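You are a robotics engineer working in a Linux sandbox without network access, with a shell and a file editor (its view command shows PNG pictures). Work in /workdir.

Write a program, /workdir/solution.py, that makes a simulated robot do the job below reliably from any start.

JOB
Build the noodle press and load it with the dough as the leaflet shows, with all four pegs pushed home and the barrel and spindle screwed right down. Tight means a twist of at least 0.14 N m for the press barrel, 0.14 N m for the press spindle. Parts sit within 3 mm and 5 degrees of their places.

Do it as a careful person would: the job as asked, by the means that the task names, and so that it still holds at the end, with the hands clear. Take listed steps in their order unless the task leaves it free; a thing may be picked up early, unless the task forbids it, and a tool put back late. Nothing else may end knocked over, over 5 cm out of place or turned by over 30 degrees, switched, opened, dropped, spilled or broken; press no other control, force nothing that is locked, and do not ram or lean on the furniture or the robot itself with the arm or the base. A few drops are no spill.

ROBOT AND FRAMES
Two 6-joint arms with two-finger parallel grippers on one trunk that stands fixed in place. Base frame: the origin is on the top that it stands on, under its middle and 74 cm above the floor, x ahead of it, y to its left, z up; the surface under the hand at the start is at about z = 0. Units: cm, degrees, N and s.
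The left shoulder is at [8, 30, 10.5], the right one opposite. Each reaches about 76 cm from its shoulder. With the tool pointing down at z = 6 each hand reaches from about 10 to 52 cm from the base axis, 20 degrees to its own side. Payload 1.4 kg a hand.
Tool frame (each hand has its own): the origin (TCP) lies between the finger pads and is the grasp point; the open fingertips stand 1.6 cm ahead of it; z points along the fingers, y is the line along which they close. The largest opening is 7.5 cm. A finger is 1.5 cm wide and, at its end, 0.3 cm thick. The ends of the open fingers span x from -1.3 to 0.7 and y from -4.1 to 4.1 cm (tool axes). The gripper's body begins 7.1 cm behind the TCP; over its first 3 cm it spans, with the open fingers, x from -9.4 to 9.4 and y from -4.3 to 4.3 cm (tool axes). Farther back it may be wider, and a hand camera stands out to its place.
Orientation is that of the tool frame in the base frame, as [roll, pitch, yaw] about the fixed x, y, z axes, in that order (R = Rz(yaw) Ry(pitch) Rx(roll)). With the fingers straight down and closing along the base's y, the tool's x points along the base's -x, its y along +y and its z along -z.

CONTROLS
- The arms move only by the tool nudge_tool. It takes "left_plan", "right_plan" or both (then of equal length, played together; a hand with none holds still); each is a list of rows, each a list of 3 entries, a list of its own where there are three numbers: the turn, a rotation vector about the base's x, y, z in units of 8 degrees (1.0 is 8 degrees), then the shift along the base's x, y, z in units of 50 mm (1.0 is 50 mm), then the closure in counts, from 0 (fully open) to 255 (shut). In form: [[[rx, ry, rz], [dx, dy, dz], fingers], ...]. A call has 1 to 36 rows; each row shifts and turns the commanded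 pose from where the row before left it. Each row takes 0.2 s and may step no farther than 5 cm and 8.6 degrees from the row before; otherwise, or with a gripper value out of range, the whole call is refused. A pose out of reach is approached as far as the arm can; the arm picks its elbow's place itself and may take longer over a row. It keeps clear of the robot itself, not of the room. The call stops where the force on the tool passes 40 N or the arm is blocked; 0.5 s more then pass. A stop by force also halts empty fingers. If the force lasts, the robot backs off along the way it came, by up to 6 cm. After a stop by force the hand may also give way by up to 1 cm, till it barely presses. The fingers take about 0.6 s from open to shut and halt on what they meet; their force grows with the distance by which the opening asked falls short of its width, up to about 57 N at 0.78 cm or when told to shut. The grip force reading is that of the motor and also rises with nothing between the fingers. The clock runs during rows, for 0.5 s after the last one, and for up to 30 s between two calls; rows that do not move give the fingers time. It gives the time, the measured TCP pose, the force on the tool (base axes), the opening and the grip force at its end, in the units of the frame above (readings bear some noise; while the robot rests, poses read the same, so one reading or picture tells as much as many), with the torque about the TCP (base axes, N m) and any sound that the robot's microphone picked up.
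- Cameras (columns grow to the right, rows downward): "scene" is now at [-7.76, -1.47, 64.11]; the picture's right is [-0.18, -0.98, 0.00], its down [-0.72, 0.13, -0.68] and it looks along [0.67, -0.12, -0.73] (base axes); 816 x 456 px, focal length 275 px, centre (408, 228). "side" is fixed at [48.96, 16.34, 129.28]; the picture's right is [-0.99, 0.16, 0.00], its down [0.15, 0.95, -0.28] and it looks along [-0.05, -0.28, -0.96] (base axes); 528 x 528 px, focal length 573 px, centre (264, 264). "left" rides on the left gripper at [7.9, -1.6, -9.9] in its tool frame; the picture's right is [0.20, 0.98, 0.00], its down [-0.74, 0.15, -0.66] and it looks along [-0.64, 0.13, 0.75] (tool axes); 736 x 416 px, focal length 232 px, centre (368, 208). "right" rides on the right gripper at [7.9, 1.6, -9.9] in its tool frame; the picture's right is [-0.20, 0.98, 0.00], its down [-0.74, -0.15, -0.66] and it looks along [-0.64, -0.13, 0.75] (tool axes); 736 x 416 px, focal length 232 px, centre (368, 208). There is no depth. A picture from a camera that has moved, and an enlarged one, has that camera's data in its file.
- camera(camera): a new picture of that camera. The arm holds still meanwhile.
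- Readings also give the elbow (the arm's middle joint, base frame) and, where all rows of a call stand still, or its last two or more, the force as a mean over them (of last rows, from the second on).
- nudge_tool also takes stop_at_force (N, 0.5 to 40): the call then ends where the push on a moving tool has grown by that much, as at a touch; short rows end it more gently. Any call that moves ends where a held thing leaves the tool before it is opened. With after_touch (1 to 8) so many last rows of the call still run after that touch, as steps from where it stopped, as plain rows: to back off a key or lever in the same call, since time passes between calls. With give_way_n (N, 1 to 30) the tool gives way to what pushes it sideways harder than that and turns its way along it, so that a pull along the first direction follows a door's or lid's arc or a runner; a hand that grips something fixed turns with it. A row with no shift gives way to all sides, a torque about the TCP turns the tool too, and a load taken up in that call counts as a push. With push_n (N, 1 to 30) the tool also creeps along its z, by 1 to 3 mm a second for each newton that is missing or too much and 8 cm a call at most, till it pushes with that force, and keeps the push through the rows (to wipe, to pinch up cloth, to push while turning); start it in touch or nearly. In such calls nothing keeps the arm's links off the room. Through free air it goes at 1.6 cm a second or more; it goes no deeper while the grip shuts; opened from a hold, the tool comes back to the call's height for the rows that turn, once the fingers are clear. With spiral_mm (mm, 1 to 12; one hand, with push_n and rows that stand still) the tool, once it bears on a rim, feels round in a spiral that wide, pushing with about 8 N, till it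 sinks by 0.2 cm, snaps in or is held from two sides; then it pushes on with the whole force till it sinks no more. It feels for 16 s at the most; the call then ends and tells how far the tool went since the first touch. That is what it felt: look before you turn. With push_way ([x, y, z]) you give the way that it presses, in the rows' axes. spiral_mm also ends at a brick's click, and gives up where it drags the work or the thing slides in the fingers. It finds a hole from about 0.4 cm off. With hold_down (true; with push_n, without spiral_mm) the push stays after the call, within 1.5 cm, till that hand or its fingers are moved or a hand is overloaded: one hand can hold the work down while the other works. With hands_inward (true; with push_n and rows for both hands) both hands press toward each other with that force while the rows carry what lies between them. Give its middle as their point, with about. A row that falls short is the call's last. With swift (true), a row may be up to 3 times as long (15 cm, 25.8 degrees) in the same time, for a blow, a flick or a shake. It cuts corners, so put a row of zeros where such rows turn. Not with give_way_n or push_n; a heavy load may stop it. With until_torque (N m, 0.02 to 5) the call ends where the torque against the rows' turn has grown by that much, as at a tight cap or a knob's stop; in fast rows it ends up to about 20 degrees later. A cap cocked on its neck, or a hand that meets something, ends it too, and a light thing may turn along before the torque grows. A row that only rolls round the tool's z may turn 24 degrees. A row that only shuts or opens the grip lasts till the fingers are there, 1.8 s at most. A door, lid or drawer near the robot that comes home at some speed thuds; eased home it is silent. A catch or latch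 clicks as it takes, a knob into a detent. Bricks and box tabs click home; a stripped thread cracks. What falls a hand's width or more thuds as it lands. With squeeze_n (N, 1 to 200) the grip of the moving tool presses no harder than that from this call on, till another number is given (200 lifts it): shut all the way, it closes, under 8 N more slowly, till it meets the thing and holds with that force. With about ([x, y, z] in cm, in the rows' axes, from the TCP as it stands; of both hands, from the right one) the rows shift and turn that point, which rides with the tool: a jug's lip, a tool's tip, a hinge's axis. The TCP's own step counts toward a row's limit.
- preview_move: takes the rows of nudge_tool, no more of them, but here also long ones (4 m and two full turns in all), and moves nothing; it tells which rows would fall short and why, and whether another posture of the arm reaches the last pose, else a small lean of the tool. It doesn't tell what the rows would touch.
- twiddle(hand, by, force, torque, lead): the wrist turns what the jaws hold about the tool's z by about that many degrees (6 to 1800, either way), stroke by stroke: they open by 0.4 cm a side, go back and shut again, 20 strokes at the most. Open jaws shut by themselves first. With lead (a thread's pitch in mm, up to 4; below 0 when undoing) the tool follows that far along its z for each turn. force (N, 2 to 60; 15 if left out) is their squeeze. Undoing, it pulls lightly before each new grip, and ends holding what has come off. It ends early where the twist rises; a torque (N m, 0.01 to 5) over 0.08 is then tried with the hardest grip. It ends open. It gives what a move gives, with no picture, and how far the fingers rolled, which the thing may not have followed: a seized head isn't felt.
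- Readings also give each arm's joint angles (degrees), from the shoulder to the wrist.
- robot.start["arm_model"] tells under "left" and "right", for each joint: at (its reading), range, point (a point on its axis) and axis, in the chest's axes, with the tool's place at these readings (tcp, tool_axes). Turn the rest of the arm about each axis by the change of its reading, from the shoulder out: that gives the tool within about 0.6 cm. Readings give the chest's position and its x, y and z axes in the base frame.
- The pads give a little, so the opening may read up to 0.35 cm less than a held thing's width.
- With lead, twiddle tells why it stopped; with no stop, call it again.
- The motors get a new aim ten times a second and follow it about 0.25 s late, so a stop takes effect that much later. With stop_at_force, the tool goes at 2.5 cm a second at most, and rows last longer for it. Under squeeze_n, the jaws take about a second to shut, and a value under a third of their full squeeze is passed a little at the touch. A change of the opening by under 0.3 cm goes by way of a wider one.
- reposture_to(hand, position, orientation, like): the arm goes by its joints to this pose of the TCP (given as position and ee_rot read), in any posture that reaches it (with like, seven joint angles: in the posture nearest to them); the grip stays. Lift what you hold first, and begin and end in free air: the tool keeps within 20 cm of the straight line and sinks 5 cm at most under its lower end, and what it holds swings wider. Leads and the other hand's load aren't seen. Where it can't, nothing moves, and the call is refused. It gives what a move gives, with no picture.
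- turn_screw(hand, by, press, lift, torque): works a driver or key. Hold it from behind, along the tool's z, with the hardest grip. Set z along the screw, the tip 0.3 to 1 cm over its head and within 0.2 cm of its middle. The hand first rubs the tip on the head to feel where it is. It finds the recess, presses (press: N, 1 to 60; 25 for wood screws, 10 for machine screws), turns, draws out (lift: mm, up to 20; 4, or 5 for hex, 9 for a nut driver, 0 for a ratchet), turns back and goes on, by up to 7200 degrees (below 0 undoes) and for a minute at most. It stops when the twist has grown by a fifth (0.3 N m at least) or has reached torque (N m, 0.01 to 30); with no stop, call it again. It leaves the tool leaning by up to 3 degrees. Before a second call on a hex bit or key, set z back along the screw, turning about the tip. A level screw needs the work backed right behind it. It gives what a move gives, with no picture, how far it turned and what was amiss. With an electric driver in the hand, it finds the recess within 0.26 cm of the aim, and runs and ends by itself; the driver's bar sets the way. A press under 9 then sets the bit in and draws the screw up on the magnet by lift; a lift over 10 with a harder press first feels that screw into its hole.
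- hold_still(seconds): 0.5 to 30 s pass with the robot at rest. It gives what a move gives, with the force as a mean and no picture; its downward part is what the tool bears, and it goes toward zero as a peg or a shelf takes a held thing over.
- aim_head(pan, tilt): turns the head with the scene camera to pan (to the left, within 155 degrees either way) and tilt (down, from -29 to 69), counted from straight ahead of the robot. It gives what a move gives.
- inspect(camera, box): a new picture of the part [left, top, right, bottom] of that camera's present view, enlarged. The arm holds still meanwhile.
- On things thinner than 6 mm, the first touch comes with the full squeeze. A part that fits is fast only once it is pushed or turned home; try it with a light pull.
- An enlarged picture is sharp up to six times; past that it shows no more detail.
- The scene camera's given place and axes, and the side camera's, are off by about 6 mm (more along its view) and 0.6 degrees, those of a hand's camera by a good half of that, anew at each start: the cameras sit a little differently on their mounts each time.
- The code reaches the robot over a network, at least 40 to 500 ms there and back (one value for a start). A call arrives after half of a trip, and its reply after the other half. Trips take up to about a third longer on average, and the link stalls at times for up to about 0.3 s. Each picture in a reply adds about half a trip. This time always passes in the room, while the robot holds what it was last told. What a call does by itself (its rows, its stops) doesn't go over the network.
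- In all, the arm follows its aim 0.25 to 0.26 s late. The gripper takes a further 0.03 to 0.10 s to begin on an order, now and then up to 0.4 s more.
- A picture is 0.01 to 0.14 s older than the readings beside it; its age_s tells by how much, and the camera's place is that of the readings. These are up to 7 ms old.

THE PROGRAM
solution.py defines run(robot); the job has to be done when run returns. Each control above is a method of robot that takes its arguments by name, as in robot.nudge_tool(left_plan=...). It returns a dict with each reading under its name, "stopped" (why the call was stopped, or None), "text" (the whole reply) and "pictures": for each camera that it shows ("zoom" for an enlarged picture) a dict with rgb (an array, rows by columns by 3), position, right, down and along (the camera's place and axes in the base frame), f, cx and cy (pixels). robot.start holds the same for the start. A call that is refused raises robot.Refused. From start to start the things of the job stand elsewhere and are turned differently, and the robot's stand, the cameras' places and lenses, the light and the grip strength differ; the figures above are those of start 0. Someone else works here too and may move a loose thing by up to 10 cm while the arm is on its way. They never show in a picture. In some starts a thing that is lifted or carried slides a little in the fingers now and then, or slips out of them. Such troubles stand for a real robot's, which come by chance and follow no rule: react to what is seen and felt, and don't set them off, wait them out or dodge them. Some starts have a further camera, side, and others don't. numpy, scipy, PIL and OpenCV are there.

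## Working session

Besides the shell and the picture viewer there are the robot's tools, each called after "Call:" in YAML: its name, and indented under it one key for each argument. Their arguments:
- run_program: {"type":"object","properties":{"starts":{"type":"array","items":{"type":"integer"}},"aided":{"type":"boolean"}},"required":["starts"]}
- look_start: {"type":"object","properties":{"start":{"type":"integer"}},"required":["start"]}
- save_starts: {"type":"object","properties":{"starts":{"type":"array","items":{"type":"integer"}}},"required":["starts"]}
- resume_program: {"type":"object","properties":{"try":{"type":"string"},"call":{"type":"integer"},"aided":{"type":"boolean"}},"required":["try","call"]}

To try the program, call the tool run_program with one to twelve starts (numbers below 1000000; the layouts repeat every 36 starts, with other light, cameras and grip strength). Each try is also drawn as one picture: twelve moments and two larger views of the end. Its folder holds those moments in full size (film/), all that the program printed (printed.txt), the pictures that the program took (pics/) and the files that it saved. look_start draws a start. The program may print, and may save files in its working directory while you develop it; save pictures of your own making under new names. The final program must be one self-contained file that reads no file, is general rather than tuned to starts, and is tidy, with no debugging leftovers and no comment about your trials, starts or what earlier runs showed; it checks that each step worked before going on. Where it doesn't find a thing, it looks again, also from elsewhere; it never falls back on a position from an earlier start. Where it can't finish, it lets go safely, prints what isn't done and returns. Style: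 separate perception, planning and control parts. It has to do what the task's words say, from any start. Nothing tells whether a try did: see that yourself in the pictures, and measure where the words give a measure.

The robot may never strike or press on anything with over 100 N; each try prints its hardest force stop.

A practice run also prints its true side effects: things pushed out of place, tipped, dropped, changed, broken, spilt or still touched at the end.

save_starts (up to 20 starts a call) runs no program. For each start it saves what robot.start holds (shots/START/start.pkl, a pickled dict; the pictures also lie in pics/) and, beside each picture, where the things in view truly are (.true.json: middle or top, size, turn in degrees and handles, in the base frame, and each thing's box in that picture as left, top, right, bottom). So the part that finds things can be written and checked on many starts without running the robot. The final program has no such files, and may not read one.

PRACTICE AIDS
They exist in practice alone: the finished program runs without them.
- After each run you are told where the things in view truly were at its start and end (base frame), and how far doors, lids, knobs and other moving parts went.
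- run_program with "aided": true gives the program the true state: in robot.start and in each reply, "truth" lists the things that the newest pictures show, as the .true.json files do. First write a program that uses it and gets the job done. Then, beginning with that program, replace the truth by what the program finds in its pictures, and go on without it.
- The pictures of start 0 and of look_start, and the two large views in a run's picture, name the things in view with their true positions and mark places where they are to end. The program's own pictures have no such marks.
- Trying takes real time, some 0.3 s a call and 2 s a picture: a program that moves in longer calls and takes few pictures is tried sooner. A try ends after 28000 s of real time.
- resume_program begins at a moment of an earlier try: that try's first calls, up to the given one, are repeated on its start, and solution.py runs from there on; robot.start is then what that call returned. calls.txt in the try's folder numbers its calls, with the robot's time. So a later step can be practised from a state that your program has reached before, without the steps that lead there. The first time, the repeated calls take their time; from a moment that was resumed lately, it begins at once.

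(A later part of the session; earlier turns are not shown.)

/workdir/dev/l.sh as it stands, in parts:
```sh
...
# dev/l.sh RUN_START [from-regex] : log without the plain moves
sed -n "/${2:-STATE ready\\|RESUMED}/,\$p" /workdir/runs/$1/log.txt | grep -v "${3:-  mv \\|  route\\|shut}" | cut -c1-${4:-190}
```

View /workdir/pics/a.jpg

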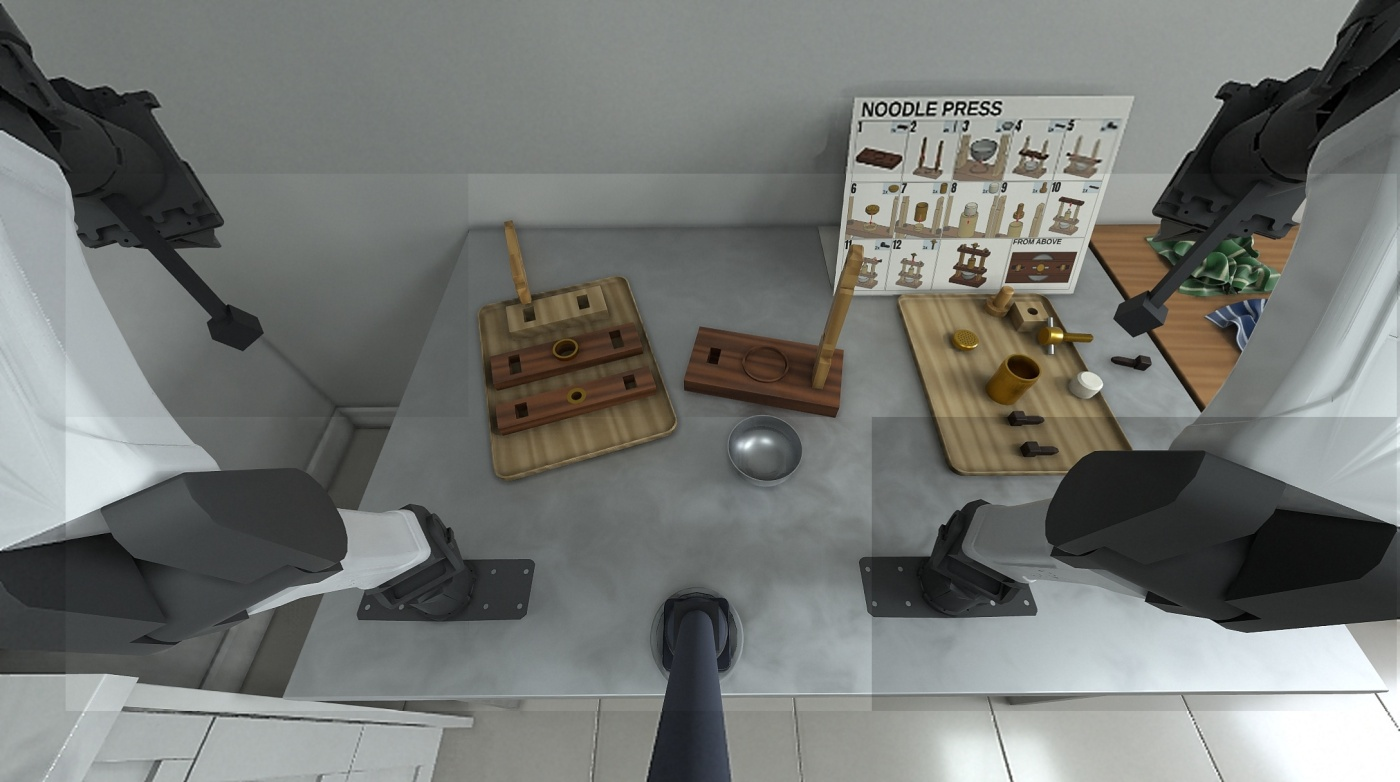

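```bash
cd /workdir && cat src/25_parts.py src/28_world.py
```

```text
# ======================================================================
# Models: the parts of the press, where they go, and what else is on the table
# ======================================================================

# With a blind grip the hand camera can't see the part go into its seat.
Grip = namedtuple('Grip', 'pose width cost blind', defaults=[False])


def hand_at(point, heading, tilt, pad=(0.1, 0.9)):
    """The tool, leaning toward heading by tilt and closing level, with this spot (x, z) of its pads at point."""
    return shift(point) @ rot_z(heading) @ rot_y(180 - tilt) @ shift(-pad[0], 0, -pad[1])


def lowest_tip(T):
    return apply(T, [(x, 0, z) for x, z, _ in (FINGER_FRONT[0], FINGER_BACK[0])])[:, 2].min()


def tips_at(x, floor, heading, tilt):
    """Like hand_at, above the point (x, 0), with the fingertips reaching down to floor."""
    T = hand_at((x, 0, 0), heading, tilt)
    return shift(0, 0, floor - lowest_tip(T)) @ T


def hand_over(point, floor, heading, tilt, pad):
    """Like hand_at, but no deeper than a floor lets the fingertips come."""
    T = hand_at(point, heading, tilt, pad)
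    return shift(0, 0, max(floor + 0.22 - lowest_tip(T), 0)) @ T


LEANS = (-28, -18, 0, 20, 36, 46)      # how far the tool can lean when its fingertips are at the table

# A spot at which a part that has fallen over can be taken, and the axis along which the fingers shut there;
# a round spot has none.
Handle = namedtuple('Handle', 'point axis width')


class Kind:
    """A sort of thing. period is its symmetry about z in degrees, 0 if it is round.

    It is gripped with the force squeeze, under which a soft thing gets narrower by up to give.
    The spare grips only serve to move it from an awkward place; falls are the turns in which it may come to lie."""

    def __init__(self, name, shape, colour, period, grips=(), spare=(), falls=(), handles=(),
                 weight=0.0, squeeze=200.0, give=0.0):
        self.name, self.shape, self.colour, self.period = name, shape, colour, period
        self.weight, self.squeeze, self.give = weight, squeeze, give
        self.grips, self.spare, self.handles = list(grips), list(spare), handles
        self.turns = rot_z(np.arange(0, 360, period or 15))
        self.rests = [ORIGIN] + [self.laid(turn) for turn in falls]
        corners = shape.vertices()
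        self.skin = shape.skin(max(0.9, np.ptp(corners, axis=0).max() / 14))
        self.core = shape.core(30)
        self.bulk = length(np.ptp(corners, axis=0))
        foot = np.ptp(corners[corners[:, 2] < 0.1, :2], axis=0).min() / 2
        self.steady = 0.85 * np.arctan2(foot, self.core[:, 2].mean()) / RAD      # from this tilt it rights itself

    def laid(self, turn):
        """The thing turned so, with its lowest point on a surface and its middle over the origin."""
        middle = apply(turn, self.shape.middle())
        return shift(-middle[0], -middle[1], -apply(turn, self.shape.vertices())[:, 2].min()) @ turn

    def rescue_grips(self, T):
        """Grips from above on the thing as it lies at T."""
        corners, skin, grips = apply(T, self.shape.vertices()), apply(T, self.skin)[None], []
        floor = corners[:, 2].min()
        for handle in self.handles:
            across = unit(np.cross(T[:3, 2], UP) + 1e-6 * T[:3, 1]) if handle.axis is None else T[:3, :3] @ handle.axis
            point, slope = apply(T, handle.point), abs(across[2])
            deep, shallow = [(0.5, (-0.2, 0.2))], [(0.9, (0.1, 0.9))]
            pads = deep * int(point[2] - floor > 1.3 and slope < 0.55) + shallow * int(slope * handle.width < 0.7)
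            width = min(handle.width, np.ptp(corners[:, :2] @ unit(across[:2])))
            hand = pads and hand_shape(width + 0.5)
            for (cost, pad), side, lean in itertools.product(pads, (-90, 90), LEANS):
                tool = hand_over(point, floor, azimuth(across) + side, lean, pad)
                if Obstacles([(hand, tool)]).gap(skin)[0] > 0:
                    grips.append(Grip(inverse(T) @ tool, width, cost))
        return grips

    def falls_to(self, T):
        """The tilt at which the thing comes to rest when it is let go at T, and how far it tips on the way."""
        rests = self.rests[:1] if tilt_of(T) < self.steady else self.rests[1:] or [rot_y(180)]
        cosine, tilt = max((np.max((rest @ self.turns)[:, 2, :3] @ T[2, :3]), tilt_of(rest)) for rest in rests)
        return tilt, np.arccos(min(cosine, 1)) / RAD

    def hanging(self, grip):
        """Cost and pose of the ways to let the thing go from a grip just over a surface, the best first."""
        poses = [(0.0, ORIGIN)] + [(abs(swing) / 40, self.laid(rot_y(180 - lean) @ rot_x(swing) @ inverse(grip.pose)))
                                   for lean in LEANS + (-58, -48, -38, 10, 54, 62) for swing in (0, -38, 38)]
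        options = []
        for cost, T in poses:
            spare = spare_height(T @ grip.pose, grip.width + 1.8)
            drop = 0.2 - spare if spare < 0 else 0
            if drop < 1.4:
                cost += np.dot(self.falls_to(T), (1 / 8, 1 / 15)) + 2 * drop
                options.append((cost, shift(drop * UP) @ T if drop else T))
        return sorted(options, key=lambda option: option[0])

    def righting_grips(self, T):
        """The rescue grips in which the thing can be laid down more nearly upright than it is at T."""
        return [grip for grip in self.rescue_grips(T)
                if any(self.falls_to(rest)[0] < self.falls_to(T)[0] - 30 for _, rest in self.hanging(grip)[:1])]


X, Y, Z = np.eye(3)
POST_X = 8.0
BASE_TOP, TENON = 2.7, 2.0
BED_Z, BEAM_Z, POST_TOP = 8.8, 21.4, 26.0
BED_TOP, BEAM_TOP = BED_Z + 1.7, BEAM_Z + 2.0
COLLAR_TOP = BED_Z + 2.57
DIE_Z = COLLAR_TOP - 0.54
DOUGH_Z = DIE_Z + 1.5
PLUNGER_Z = DOUGH_Z + 2.8
BARREL_TOP = BED_TOP + 6.2


def board(half_width, height, slot):
    shape = Shape(0.5).loft([(0, 11.5, half_width), (height, 11.5, half_width)])
    for side in (-1, 1):
        shape.loop(rectangle(0.86, slot, height, side * POST_X), 1.6)
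    shape.spacing = 0.3
    return shape


def make_base():
    shape = board(5.5, BASE_TOP, 1.56).lathe([(3.5, BASE_TOP, 0.2), (3.5, 3.2, 0.25)])
    grips = [Grip(tips_at(0, BASE_TOP + 0.05, heading, tilt), 7.0, (tilt / 25) ** 2)
             for heading in range(0, 360, 15) for tilt in (0, 10, 20, 30, 40)]
    return Kind('base', shape, 'red wood', 180, grips, weight=6.7)


def make_post():
    shape = Shape(0.4).loft([(0, 0.5, 1.2), (0.4, 0.8, 1.5), (TENON, 0.8, 1.5), (TENON, 0.8, 2.79), (8.1, 0.8, 2.79),
                             (8.1, 0.8, 1.8), (20.2, 0.8, 1.8), (20.7, 0.8, 1.5), (20.7, 0.8, 1.2), (24.8, 0.8, 1.2),
                             (25.3, 0.5, 0.9)])
    for x, z in itertools.product((-0.8, 0.8), (9.86, 22.68)):
        shape.loop([(x, -0.54, z), (x, 0.54, z), (x, 0.54, z + 1.1), (x, -0.54, z + 1.1)], 1.6)
    grips = [Grip(hand_at((0, y, z), 90, tilt, (0, 0.2)), 1.6, abs(tilt - 62) / 30)
             for y, z, tilt in ((-1.8, 7.0, 60), (-1.8, 6.3, 60), (-1.7, 6.8, 65), (-1.5, 6.6, 70))]
    spare = [Grip(hand_at((0, 0, z), 90, tilt, (0, -0.3)), 1.6, 1.0)
             for z, tilt in ((16, 50), (12.5, 62), (12.5, 75), (12.5, 90), (16, 90))]
    spare += [Grip(hand_at((0, 0, 12.5), 0, tilt, (0.2, 1.1)), 3.6, 1.5 + abs(tilt - 75) / 60)
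              for tilt in (55, 70, 90, 110)]
    return Kind('post', shape, 'pale wood', 180, grips, spare, [rot_y(90)], [Handle((0, 0, z), Y, 3.6) for z in (11, 16)],
                weight=1.0)


def make_bowl():
    shape = Shape(0.35).lathe([(2.95, 0, 1), (4.73, 2.24, 0.15), (5.0, 4.4, 1.6)])
    wall = shift(4.8, 0, 3.6) @ rot_y(7) @ shift(0, 0, -3.6)
    grips = [Grip(wall @ tips_at(0, 2.8, heading, tilt), 0.45, abs(tilt) / 40)
             for heading in (-90, 90) for tilt in (0, 15, 30, 42)]
    return Kind('bowl', shape, 'steel', 0, grips, weight=0.8, squeeze=30)


def make_bed():
    shape = board(2.8, 1.7, 1.88).lathe([(1.95, 1.7, 0.8), (1.95, 2.57, 1.5)])
    shape.ring(1.6, 2.57, 1.5)
    grips = [Grip(tips_at(0, 1.78, heading, tilt), 3.9, abs(heading - 90) / 90)
             for heading in range(0, 180, 15) for tilt in (0, 20, 35, 41, 47)]
    return Kind('bed', shape, 'red wood', 180, grips, weight=2.2)


def make_beam():
    shape = board(2.1, 2.0, 1.27)
    shape.ring(1.4, 2.0, 1.5)
    shape.ring(0.75, 2.0, 1.5)
    grips = [Grip(tips_at(x, 0.35, 0, tilt), 4.2, abs(x) / 3, True)
             for x in (0, -2.5) for tilt in (-15, 0, 20, 35, 41, 46)]
    grips += [Grip(tips_at(0, 0.7, 0, 50), 4.2, 0.5, True)]
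    return Kind('beam', shape, 'red wood', 180, grips, [], [rot_x(90)], [Handle((0, 0, 1), Z, 2.0)], weight=1.9)


def make_peg():
    shape = Shape(0.2).loft([(0.03, 0.77, 0.77), (1.77, 0.77, 0.77)], shift(-1.6, 0, 0), 0.25)
    shape.loft([(-0.83, 0.46, 0.47), (1.7, 0.46, 0.47), (2.4, 0.26, 0.26)], shift(0, 0, 0.46) @ rot_y(90), 0.25)
    grips = [Grip(tips_at(-1.7, 0.3, 0, tilt), 1.55, 0) for tilt in (-15, 0, 20, 35, 43, 47)]
    grips += [Grip(tips_at(-1.6, 0.3, 180, tilt), 1.55, 0.3) for tilt in (-15, 0, 20, 35)]
    grips += [Grip(tips_at(-1.6, 1.02, heading, tilt), 1.55, 0.6) for heading in (-90, 90) for tilt in (32, 40, 47)]
    spare = [Grip(tips_at(-1.6, 0.3, heading, -28), 1.55, 0.2) for heading in (0, 180)]
    spare += [Grip(tips_at(-1.6, 1.02, heading, tilt), 1.55, 0.6) for heading in (-90, 90) for tilt in (-20, 0, 16)]
    spare += [Grip(tips_at(x, 0.2, heading, tilt), 0.93, 0.7)
              for x in (0.4, 1.3) for heading in (0, 180) for tilt in (-20, 0, 20)]
    falls = [rot_y(nose) @ rot_x(roll) for roll, nose in ((90, 4), (-90, 4), (180, 0), (180, 18), (0, -90))]
    handles = [Handle((0, 0, 0.55), X, 4.77), Handle((0.6, 0, 0.46), Y, 0.93), Handle((-1.6, 0, 0.9), Y, 1.55),
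               Handle((-1.6, 0, 0.9), Z, 1.75)]
    return Kind('peg', shape, 'dark wood', 360, grips, spare, falls, handles, weight=0.1)


# The open hand round a peg's head and its post, above the shaft; the hand shuts to push the peg home.
PINCHES = [Grip(tips_at(-1.4, 1.25, heading, tilt), 5.7, abs(tilt - 75) / 40)
           for heading in (-90, 90) for tilt in (45, 55, 65, 75, 86)]


def make_die():
    shape = Shape(0.2).lathe([(1.38, 0, 0.4), (1.57, 0.2, 0.4), (1.57, 0.54, 0), (1.95, 0.54, 1), (1.95, 1.35, 0.4),
                              (1.8, 1.5, 0.6)])
    grips = [Grip(tips_at(0, 0.75, 0, tilt), 3.9, abs(tilt - 15) / 40) for tilt in (0, 15, 30, 42)]
    return Kind('die', shape, 'brass', 0, grips, [], [rot_y(180)], [Handle((0, 0, 0.9), None, 3.9)], weight=1.0, squeeze=30)


def make_barrel():
    shape = Shape(0.25).lathe([(2.4, 0, 1), (2.4, 6.2, 1)])
    shape.ring(2.15, 6.2, 1.5)
    grips = [Grip(tips_at(0, 3.4, 0, tilt), 4.8, abs(tilt - 35) / 40) for tilt in (0, 20, 35, 45, 55)]
    return Kind('barrel', shape, 'brass', 0, grips, [], [rot_y(90)],
                [Handle((0, 0, 3.6), None, 4.8), Handle((0, 0, 3.1), Z, 6.2)], weight=2.4, squeeze=30)


def make_dough():
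    shape = Shape(0.2).lathe([(1.42, 0, 0.3), (1.75, 0.3, 0.6), (1.8, 1.4, 0), (1.75, 2.5, 1), (1.42, 2.8, 1)])
    grips = [Grip(tips_at(0, 1.3, 0, tilt), 3.6, abs(tilt - 25) / 40) for tilt in (0, 20, 32, 45)]
    return Kind('dough', shape, 'white', 0, grips, [], [rot_y(90)],
                [Handle((0, 0, 1.6), None, 3.6), Handle((0, 0, 1.4), Z, 2.8)], weight=0.3, squeeze=1, give=0.65)


def make_plunger():
    shape = Shape(0.2).lathe([(1.72, 0, 0.3), (1.9, 0.18, 0.6), (1.9, 1.4, 1), (1.0, 1.4, 0.4), (1.0, 4.6, 0.4),
                              (0.8, 4.8, 0.4)])
    grips = [Grip(tips_at(0, 2.6, 0, tilt), 2.0, abs(tilt - 25) / 40) for tilt in (0, 20, 32, 45, 55)]
    return Kind('plunger', shape, 'pale wood', 0, grips, [], [rot_y(105)],
                [Handle((0, 0, 3.3), None, 2.0), Handle((0, 0, 0.9), None, 3.8)], weight=0.2, squeeze=25)


SPINDLE_BAR = Shape(0.12).lathe([(0.4, 1.45, 0.4), (0.4, 3.0, 1)], shift(0, 0, 6.6) @ rot_y(90))
SPINDLE_BAR = SPINDLE_BAR.joined(SPINDLE_BAR, rot_z(180))


def make_spindle():
    shape = Shape(0.25).lathe([(0.65, 0, 1), (0.65, 5.5, 0), (1.5, 5.5, 1), (1.5, 7.5, 0.5), (1.3, 7.7, 0.6)])
    shape = shape.joined(SPINDLE_BAR, ORIGIN)
    grips = [Grip(tips_at(0, 5.6, heading, tilt), 3.0, abs(heading) / 40)
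             for heading in (-20, 0, 20) for tilt in (0, 20, 38, 46, 54)]
    grips += [Grip(hand_at((0, 0, 6.6), 90, tilt, (-0.1, 0.6)), 6.0, 2) for tilt in (40, 48, 56, 64, 72)]
    handles = [Handle((0, 0, 6.6), X, 6.0)] + [Handle((0, 0, z), None, 1.3) for z in (2.5, 4.0)]
    falls = [rot_x(tilt) @ rot_z(roll) for tilt, roll in ((81, -25), (81, 0), (81, 25), (90, -22), (90, 22))]
    return Kind('spindle', shape, 'brass', 180, grips, [], falls, handles, weight=2.0)


TRAY_FLOOR, TRAY_RIM = 0.5, 1.3
RACK = shift([(-4.5, 11, 0.6), (4.5, 11, 0.6)])      # where the posts stand in the frame tray's block
SOCKET = np.array([7.5, 11, TRAY_FLOOR])             # where the spindle may stand in the other tray's block


def make_tray(name):
    """A tray with its block; the leaflet stands behind the one for the fittings."""
    shape = Shape(1.0)
    for side in (-1, 1):
        shape.block((12.3 * side, -16.7, 0), (12.72 * side, 16.7, TRAY_RIM - 0.1))
        shape.block((-12.7, 16.3 * side, 0), (12.7, 16.72 * side, TRAY_RIM - 0.1))
        for x, y, z in ((12.88, 16.87, TRAY_RIM), (12.75, 16.78, 0.05)):
            shape.line((x * side, -15, z), (x * side, 15, z), 1.5)
            shape.line((-11, y * side, z), (11, y * side, z), 1.5)
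    shape.spacing = 0.6
    if name == 'frame tray':
        shape.loft([(TRAY_FLOOR, 8, 3), (2.6, 8, 3)], shift(0, 11, 0), 0.5)
    else:
        shape.loft([(TRAY_FLOOR, 2.2, 2.2), (3.1, 2.2, 2.2)], shift(*SOCKET[:2], 0), 0.5)
    kind = Kind(name, shape, 'tray wood', 360)
    kind.core = np.array([(x, y, TRAY_FLOOR) for x in np.linspace(-11, 11, 6) for y in np.linspace(-15, 15, 7)])
    return kind


BASE, POST, BOWL, BED, BEAM, PEG = make_base(), make_post(), make_bowl(), make_bed(), make_beam(), make_peg()
DIE, BARREL, DOUGH, PLUNGER, SPINDLE = make_die(), make_barrel(), make_dough(), make_plunger(), make_spindle()
FRAME_TRAY, FITTINGS_TRAY = make_tray('frame tray'), make_tray('fittings tray')
KIT = {BASE: 1, BED: 1, BEAM: 1, POST: 2, BOWL: 1, BARREL: 1, DIE: 1, SPINDLE: 1, DOUGH: 1, PLUNGER: 1, PEG: 4}


TURNING_GRIPS = {BARREL: [Grip(tips_at(0, 3.6, 0, tilt), 4.8, tilt / 100) for tilt in (10, 20, 30, 40, 50)],
                 SPINDLE: [Grip(hand_at((0, 0, 6.6), 0, tilt, (-0.35, 0.25)), 6.0, tilt / 100)
                           for tilt in (42, 48, 55, 62)]}
PITCH = 0.25


class Seat:
    """A part's place in the base's frame.

    The part comes from the direction entry, meets the press when it is travel cm away,
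    and stays in the hand till it is drop cm away; it may stop short of that by slack."""

    def __init__(self, name, kind, pose, entry, travel, drop, slack):
        self.name, self.kind, self.pose = name, kind, pose
        self.entry, self.travel, self.drop, self.slack = entry, travel, drop, slack

    def offset(self, distance):
        """The shift from the seat of a part that is so far away; a peg comes down onto the board that it slides on."""
        rise = 0.05 + 0.55 * max(distance - self.travel - 0.3, 0) if self.kind is PEG else 0
        return distance * self.entry + rise * UP

    def distance(self, T):
        return (T[:3, 3] - self.pose[:3, 3]) @ self.entry

    def holds(self, T):
        """Whether a part at T sits as it should when it is let go."""
        aside = length(T[:3, 3] - self.pose[:3, 3] - self.distance(T) * self.entry)
        if self.kind is PEG:
            return self.distance(T) < 2.95 and aside < 0.55 and distance_between(T, self.pose)[1] < 14
        if self.kind in TURNING_GRIPS:
            return self.distance(T) < self.drop + 0.4 and aside < 0.6 and tilt_of(T) < 6
        return self.distance(T) < 0.25 and aside < 0.45 and tilt_of(T) < 4.5


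def seat_from_above(name, kind, x, z, meets, drop=0.0, slack=0.35):
    return Seat(name, kind, shift(x, 0, z), UP, meets - z, drop, slack)


def peg_seat(name, side, z, drop):
    pose = shift(side * POST_X, 0, z) @ rot_z(90 + 90 * side)
    return Seat(name, PEG, pose, np.array([side, 0.0, 0.0]), 3.2, drop, 2.45 - drop)


LEAFLET_ORDER = [
    seat_from_above('first post', POST, -POST_X, BASE_TOP - TENON, BASE_TOP),
    seat_from_above('second post', POST, POST_X, BASE_TOP - TENON, BASE_TOP),
    seat_from_above('bowl', BOWL, 0, BASE_TOP, BASE_TOP + 0.5),
    seat_from_above('bed', BED, 0, BED_Z, POST_TOP),
    peg_seat('first lower peg', -1, BED_TOP, 1.8),
    peg_seat('second lower peg', 1, BED_TOP, 1.8),
    seat_from_above('die', DIE, 0, DIE_Z, COLLAR_TOP, slack=0.46),
    seat_from_above('barrel', BARREL, 0, BED_TOP, DOUGH_Z, 0.55),
    seat_from_above('dough', DOUGH, 0, DOUGH_Z, BARREL_TOP, BARREL_TOP - DOUGH_Z - 0.95),
    seat_from_above('plunger', PLUNGER, 0, PLUNGER_Z, BARREL_TOP),
    seat_from_above('beam', BEAM, 0, BEAM_Z, POST_TOP),
    peg_seat('first upper peg', -1, BEAM_TOP, 1.6),
    peg_seat('second upper peg', 1, BEAM_TOP, 1.6),
    seat_from_above('spindle', SPINDLE, 0, PLUNGER_Z + 5.2, BEAM_TOP, 0.9)]


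class Estimate:
    """A pose with the covariance of its error; without one it counts as known."""

    def __init__(self, T, cov=None):
        self.T = T.copy()
        self.cov = cov


class Thing(Estimate):
    """A thing on the table. The base's shape grows as parts are added to it."""

    def __init__(self, kind, T):
        super().__init__(T)
        self.kind, self.shape = kind, kind.shape

    @property
    def centre(self):
        return apply(self.T, self.kind.shape.middle())

    def bottom(self):
        return apply(self.T, self.shape.vertices())[:, 2].min()

    def upright(self):
        return tilt_of(self.T) < 20


def make_feet():
    shape = Shape()
    for y in (-30, 30):
        shape.block((2.3, y - 10.1, 0), (9.7, y + 10.1, 0.3))
        shape.lathe([(3.9, 0, 0), (3.9, 5, 0), (5.2, 7, 0), (5.2, 14, 0)], shift(6, y, 0))
    return shape


ARM_FEET = make_feet()
WALL = Shape().block((70, -150, -5), (90, 150, 100))
CAMERA_POLE = Shape().lathe([(6.2, 0, 0), (6.2, 10, 0), (4.0, 14, 0)])
CAMERA_POLE.lathe([(3.3, 0, 0), (3.3, 65, 0)], shift(0.5, 0, 10) @ rot_y(-11))
FIXTURES = ARM_FEET.joined(WALL, ORIGIN).joined(CAMERA_POLE, ORIGIN)
# The table's corners, and the room that the leaning leaflet takes, in the frame of the fittings tray.
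TABLE_TOP = np.array([(-92.5, -42), (27.5, 36)])
LEAFLET = Shape().solid([(x, y, z) for x in (-24, 24) for y, z in ((18.3, 0), (31, 30), (45, 0), (45, 30))])


def racked(post, tray):
    """A post's pose, set right into the tray's block if it stands there."""
    for place in (tray @ RACK[:, None] @ POST.turns).reshape(-1, 4, 4):
        if np.all(np.less(distance_between(post, place), (2, 20))):
            return place
    return post


class World:
    """What is known to be on the table; a part in a hand isn't among it."""

    def __init__(self):
        self.things = []
        self.seated = {}      # for each seat that is taken, its part's pose in the base's frame
        self.doubts = []      # small things that weren't there when a hand came for them

    def all(self, *kinds):
        return [thing for thing in self.things if thing.kind in kinds]

    def one(self, kind):
        return next(iter(self.all(kind)), None)

    def is_press(self, thing):
        return thing.kind is BASE and bool(self.seated)

    def set_seat(self, seat, T):
        """Makes a part one with the base, at this pose in its frame; None takes it off again."""
        self.seated[seat] = T
        self.seated = {seat: T for seat, T in self.seated.items() if T is not None}
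        self.one(BASE).shape = self.press_shape()

    def press_shape(self, without=()):
        shape = BASE.shape
        for seat, T in self.seated.items():
            if seat not in without:
                shape = shape.joined(seat.kind.shape, T)
        return shape

    def new_thing(self, kind, T):
        thing = Thing(kind, T)
        if kind is BASE:
            thing.shape = self.press_shape()
        return thing

    def distrust(self, thing):
        self.things.remove(thing)
        if thing.kind.bulk < 12:
            self.doubts.append(thing)

    def doubts_about(self, thing):
        """How often a hand has come in vain for such a thing at this place."""
        return sum(other.kind is thing.kind and length(other.centre - thing.centre) < 1.5 for other in self.doubts)

    def missing(self):
        """How many parts of each kind are neither surely on the table nor in the press."""
        known = [thing.kind for thing in self.things if not self.doubts_about(thing)] + [seat.kind for seat in self.seated]
        return {kind: count - known.count(kind) for kind, count in KIT.items() if count > known.count(kind)}

    def trays(self):
        return self.all(FRAME_TRAY, FITTINGS_TRAY)

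    def rack_posts(self):
        for tray, post in itertools.product(self.all(FRAME_TRAY), self.all(POST)):
            post.T = racked(post.T, tray.T)

    def ledges(self):
        """The boards of the press that a part may fall on: the pose of each top face, and half its width."""
        boards = [(BASE_TOP, 5.5)] + [{BED: (BED_TOP, 2.8), BEAM: (BEAM_TOP, 2.1)}[seat.kind]
                                      for seat in self.seated if seat.kind in (BED, BEAM)]
        return [(base.T @ shift(0, 0, z), half) for base in filter(self.is_press, self.things) for z, half in boards]

    def over_table(self, points, margin):
        """Which points lie over the table top, at least so far from its edges."""
        over = np.ones(np.shape(points)[:-1], bool)
        for tray in self.all(FITTINGS_TRAY):
            local = apply(inverse(tray.T), points)[..., :2]
            over &= np.all((local > TABLE_TOP[0] + margin) & (local < TABLE_TOP[1] - margin), -1)
        return over

    def floor_at(self, points, inset=0.0):
        """The height of the surface under points; the trays count as smaller by inset."""
        floor = np.zeros(np.shape(points)[:-1])
        for tray in self.trays():
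            local = np.abs(apply(inverse(tray.T), points)) + inset
            floor = np.where((local[..., 0] < 12.8) & (local[..., 1] < 16.8), TRAY_FLOOR, floor)
        return floor

    def height_of(self, thing):
        corners = apply(thing.T, thing.shape.vertices())
        return np.min(corners[:, 2] - self.floor_at(corners, 0.8))

    def set_on_floor(self, thing, way):
        """Slides a part along a way till it just touches the floor, if it has toppled there or seems sunk in it."""
        height = self.height_of(thing)
        if thing.kind in KIT and height < (-0.3 if thing.upright() else 1.5):
            thing.T = shift(-height * way / way[2]) @ thing.T

    def bodies(self, without=()):
        """Shape and pose of all that stands in an arm's way, without some things or the parts in some seats."""
        bodies = [(self.press_shape(without) if thing.kind is BASE else thing.shape, thing.T)
                  for thing in self.things if thing not in without]
        return bodies + [(LEAFLET, tray.T) for tray in self.all(FITTINGS_TRAY)] + [(FIXTURES, ORIGIN)]
```

```bash
cd /workdir && for f in runs/0[345]*_start*/log.txt; do awk -v f=$f '/PLAN/{last=$0} /INJECT/{inj=1} /MISHAP.*(left the tool|slipped|lost)/{split(last,a," "); print f, a[4], a[5], a[6], a[7],a[8], (inj?"INJ":""), $0; inj=0}' $f; done | grep -v INJ | sed 's/MISHAP Mishap the part has left the tool//; s/runs\///; s/\/log.txt//; s/send < follow < //' | cut -c1-150; ls -d runs/0[345]*_start* | wc -l
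```

```text
036_start0 left bed (39.29 19.22 0.56  #266 t600 MISHAP Mishap stopped in row 9 (left hand): the held thing left the tool; the commanded pose is now t
036_start1 right dough (32.32 -24.72 0.39  #617 t1555 MISHAP Mishap stopped in row 3 (right hand): the held thing left the tool; the commanded pose is
036_start1 right dough (28.06 -43.04 -0.05  #658 t1649 MISHAP Mishap stopped in row 3 (right hand): the held thing left the tool; the commanded pose i
038_start14 left plunger (18.28 -2.66 -0.02  #438 t979 MISHAP Mishap stopped in row 11 (left hand): the held thing left the tool; the commanded pose i
038_start18 base left cost 0.87 17  #48 t110 MISHAP Mishap stopped in row 18 (left hand): the held thing left the tool; the commanded pose is now the 
038_start20 base right cost 0.91 15  #54 t132 MISHAP Mishap stopped in row 5 (right hand): the held thing left the tool; the commanded pose is now the
038_start5 right peg (11.34 -12.86 -0.01  #515 t1171 MISHAP Mishap stopped in row 1 (right hand): the held thing left the tool; the commanded pose is 
038_start6 base left cost 2.10 17  #103 t241 MISHAP Mishap stopped in row 33 (left hand): the held thing left the tool; the commanded pose is now the 
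038_start9 right spindle (43.77 -23.96 0.42  #621 t1377 MISHAP Mishap stopped in row 1 (right hand): the held thing left the tool; the commanded pose 
038_start9 right spindle (43.56 -24.01 0.45  #639 t1412 MISHAP Mishap stopped in row 10 (right hand): the held thing left the tool; the commanded pose
040_start19 left peg (13.00 -10.50 0.00  #187 t438 MISHAP Mishap stopped in row 14 (left hand): the held thing left the tool; the commanded pose is no
040_start22 right dough (42.82 -37.07 -0.07  #403 t758 MISHAP Mishap stopped in row 7 (right hand): the held thing left the tool; the commanded pose i
040_start22 left beam (29.21 31.44 -0.01  #446 t834 MISHAP Mishap stopped in row 10 (left hand): the held thing left the tool; the commanded pose is n
042_start7 right dough (33.92 -31.46 -0.04  #687 t1355 MISHAP Mishap stopped in row 3 (right hand): the held thing left the tool; the commanded pose i
043_start0 base right cost 1.46 11  #56 t141 MISHAP Mishap stopped in row 7 (right hand): the held thing left the tool; the commanded pose is now the 
043_start17 base right cost 1.60 13  #44 t101 MISHAP Mishap stopped in row 6 (right hand): the held thing left the tool; the commanded pose is now the
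043_start4 right dough (30.21 -44.12 -0.08  #467 t1020 MISHAP Mishap stopped in row 8 (right hand): the held thing left the tool; the commanded pose i
047_start17 base right cost 1.59 13  #49 t123 MISHAP Mishap stopped in row 7 (right hand): the held thing left the tool; the commanded pose is now the
047_start22 left die (12.80 -8.14 -0.06  #244 t472 MISHAP Mishap stopped in row 20 (left hand): the held thing left the tool; the commanded pose is no
050_start17 left post (49.23 28.38 0.59  #95 t204  trace < slide < pick < make < take_for < fit_part < do_step < insist
78
```

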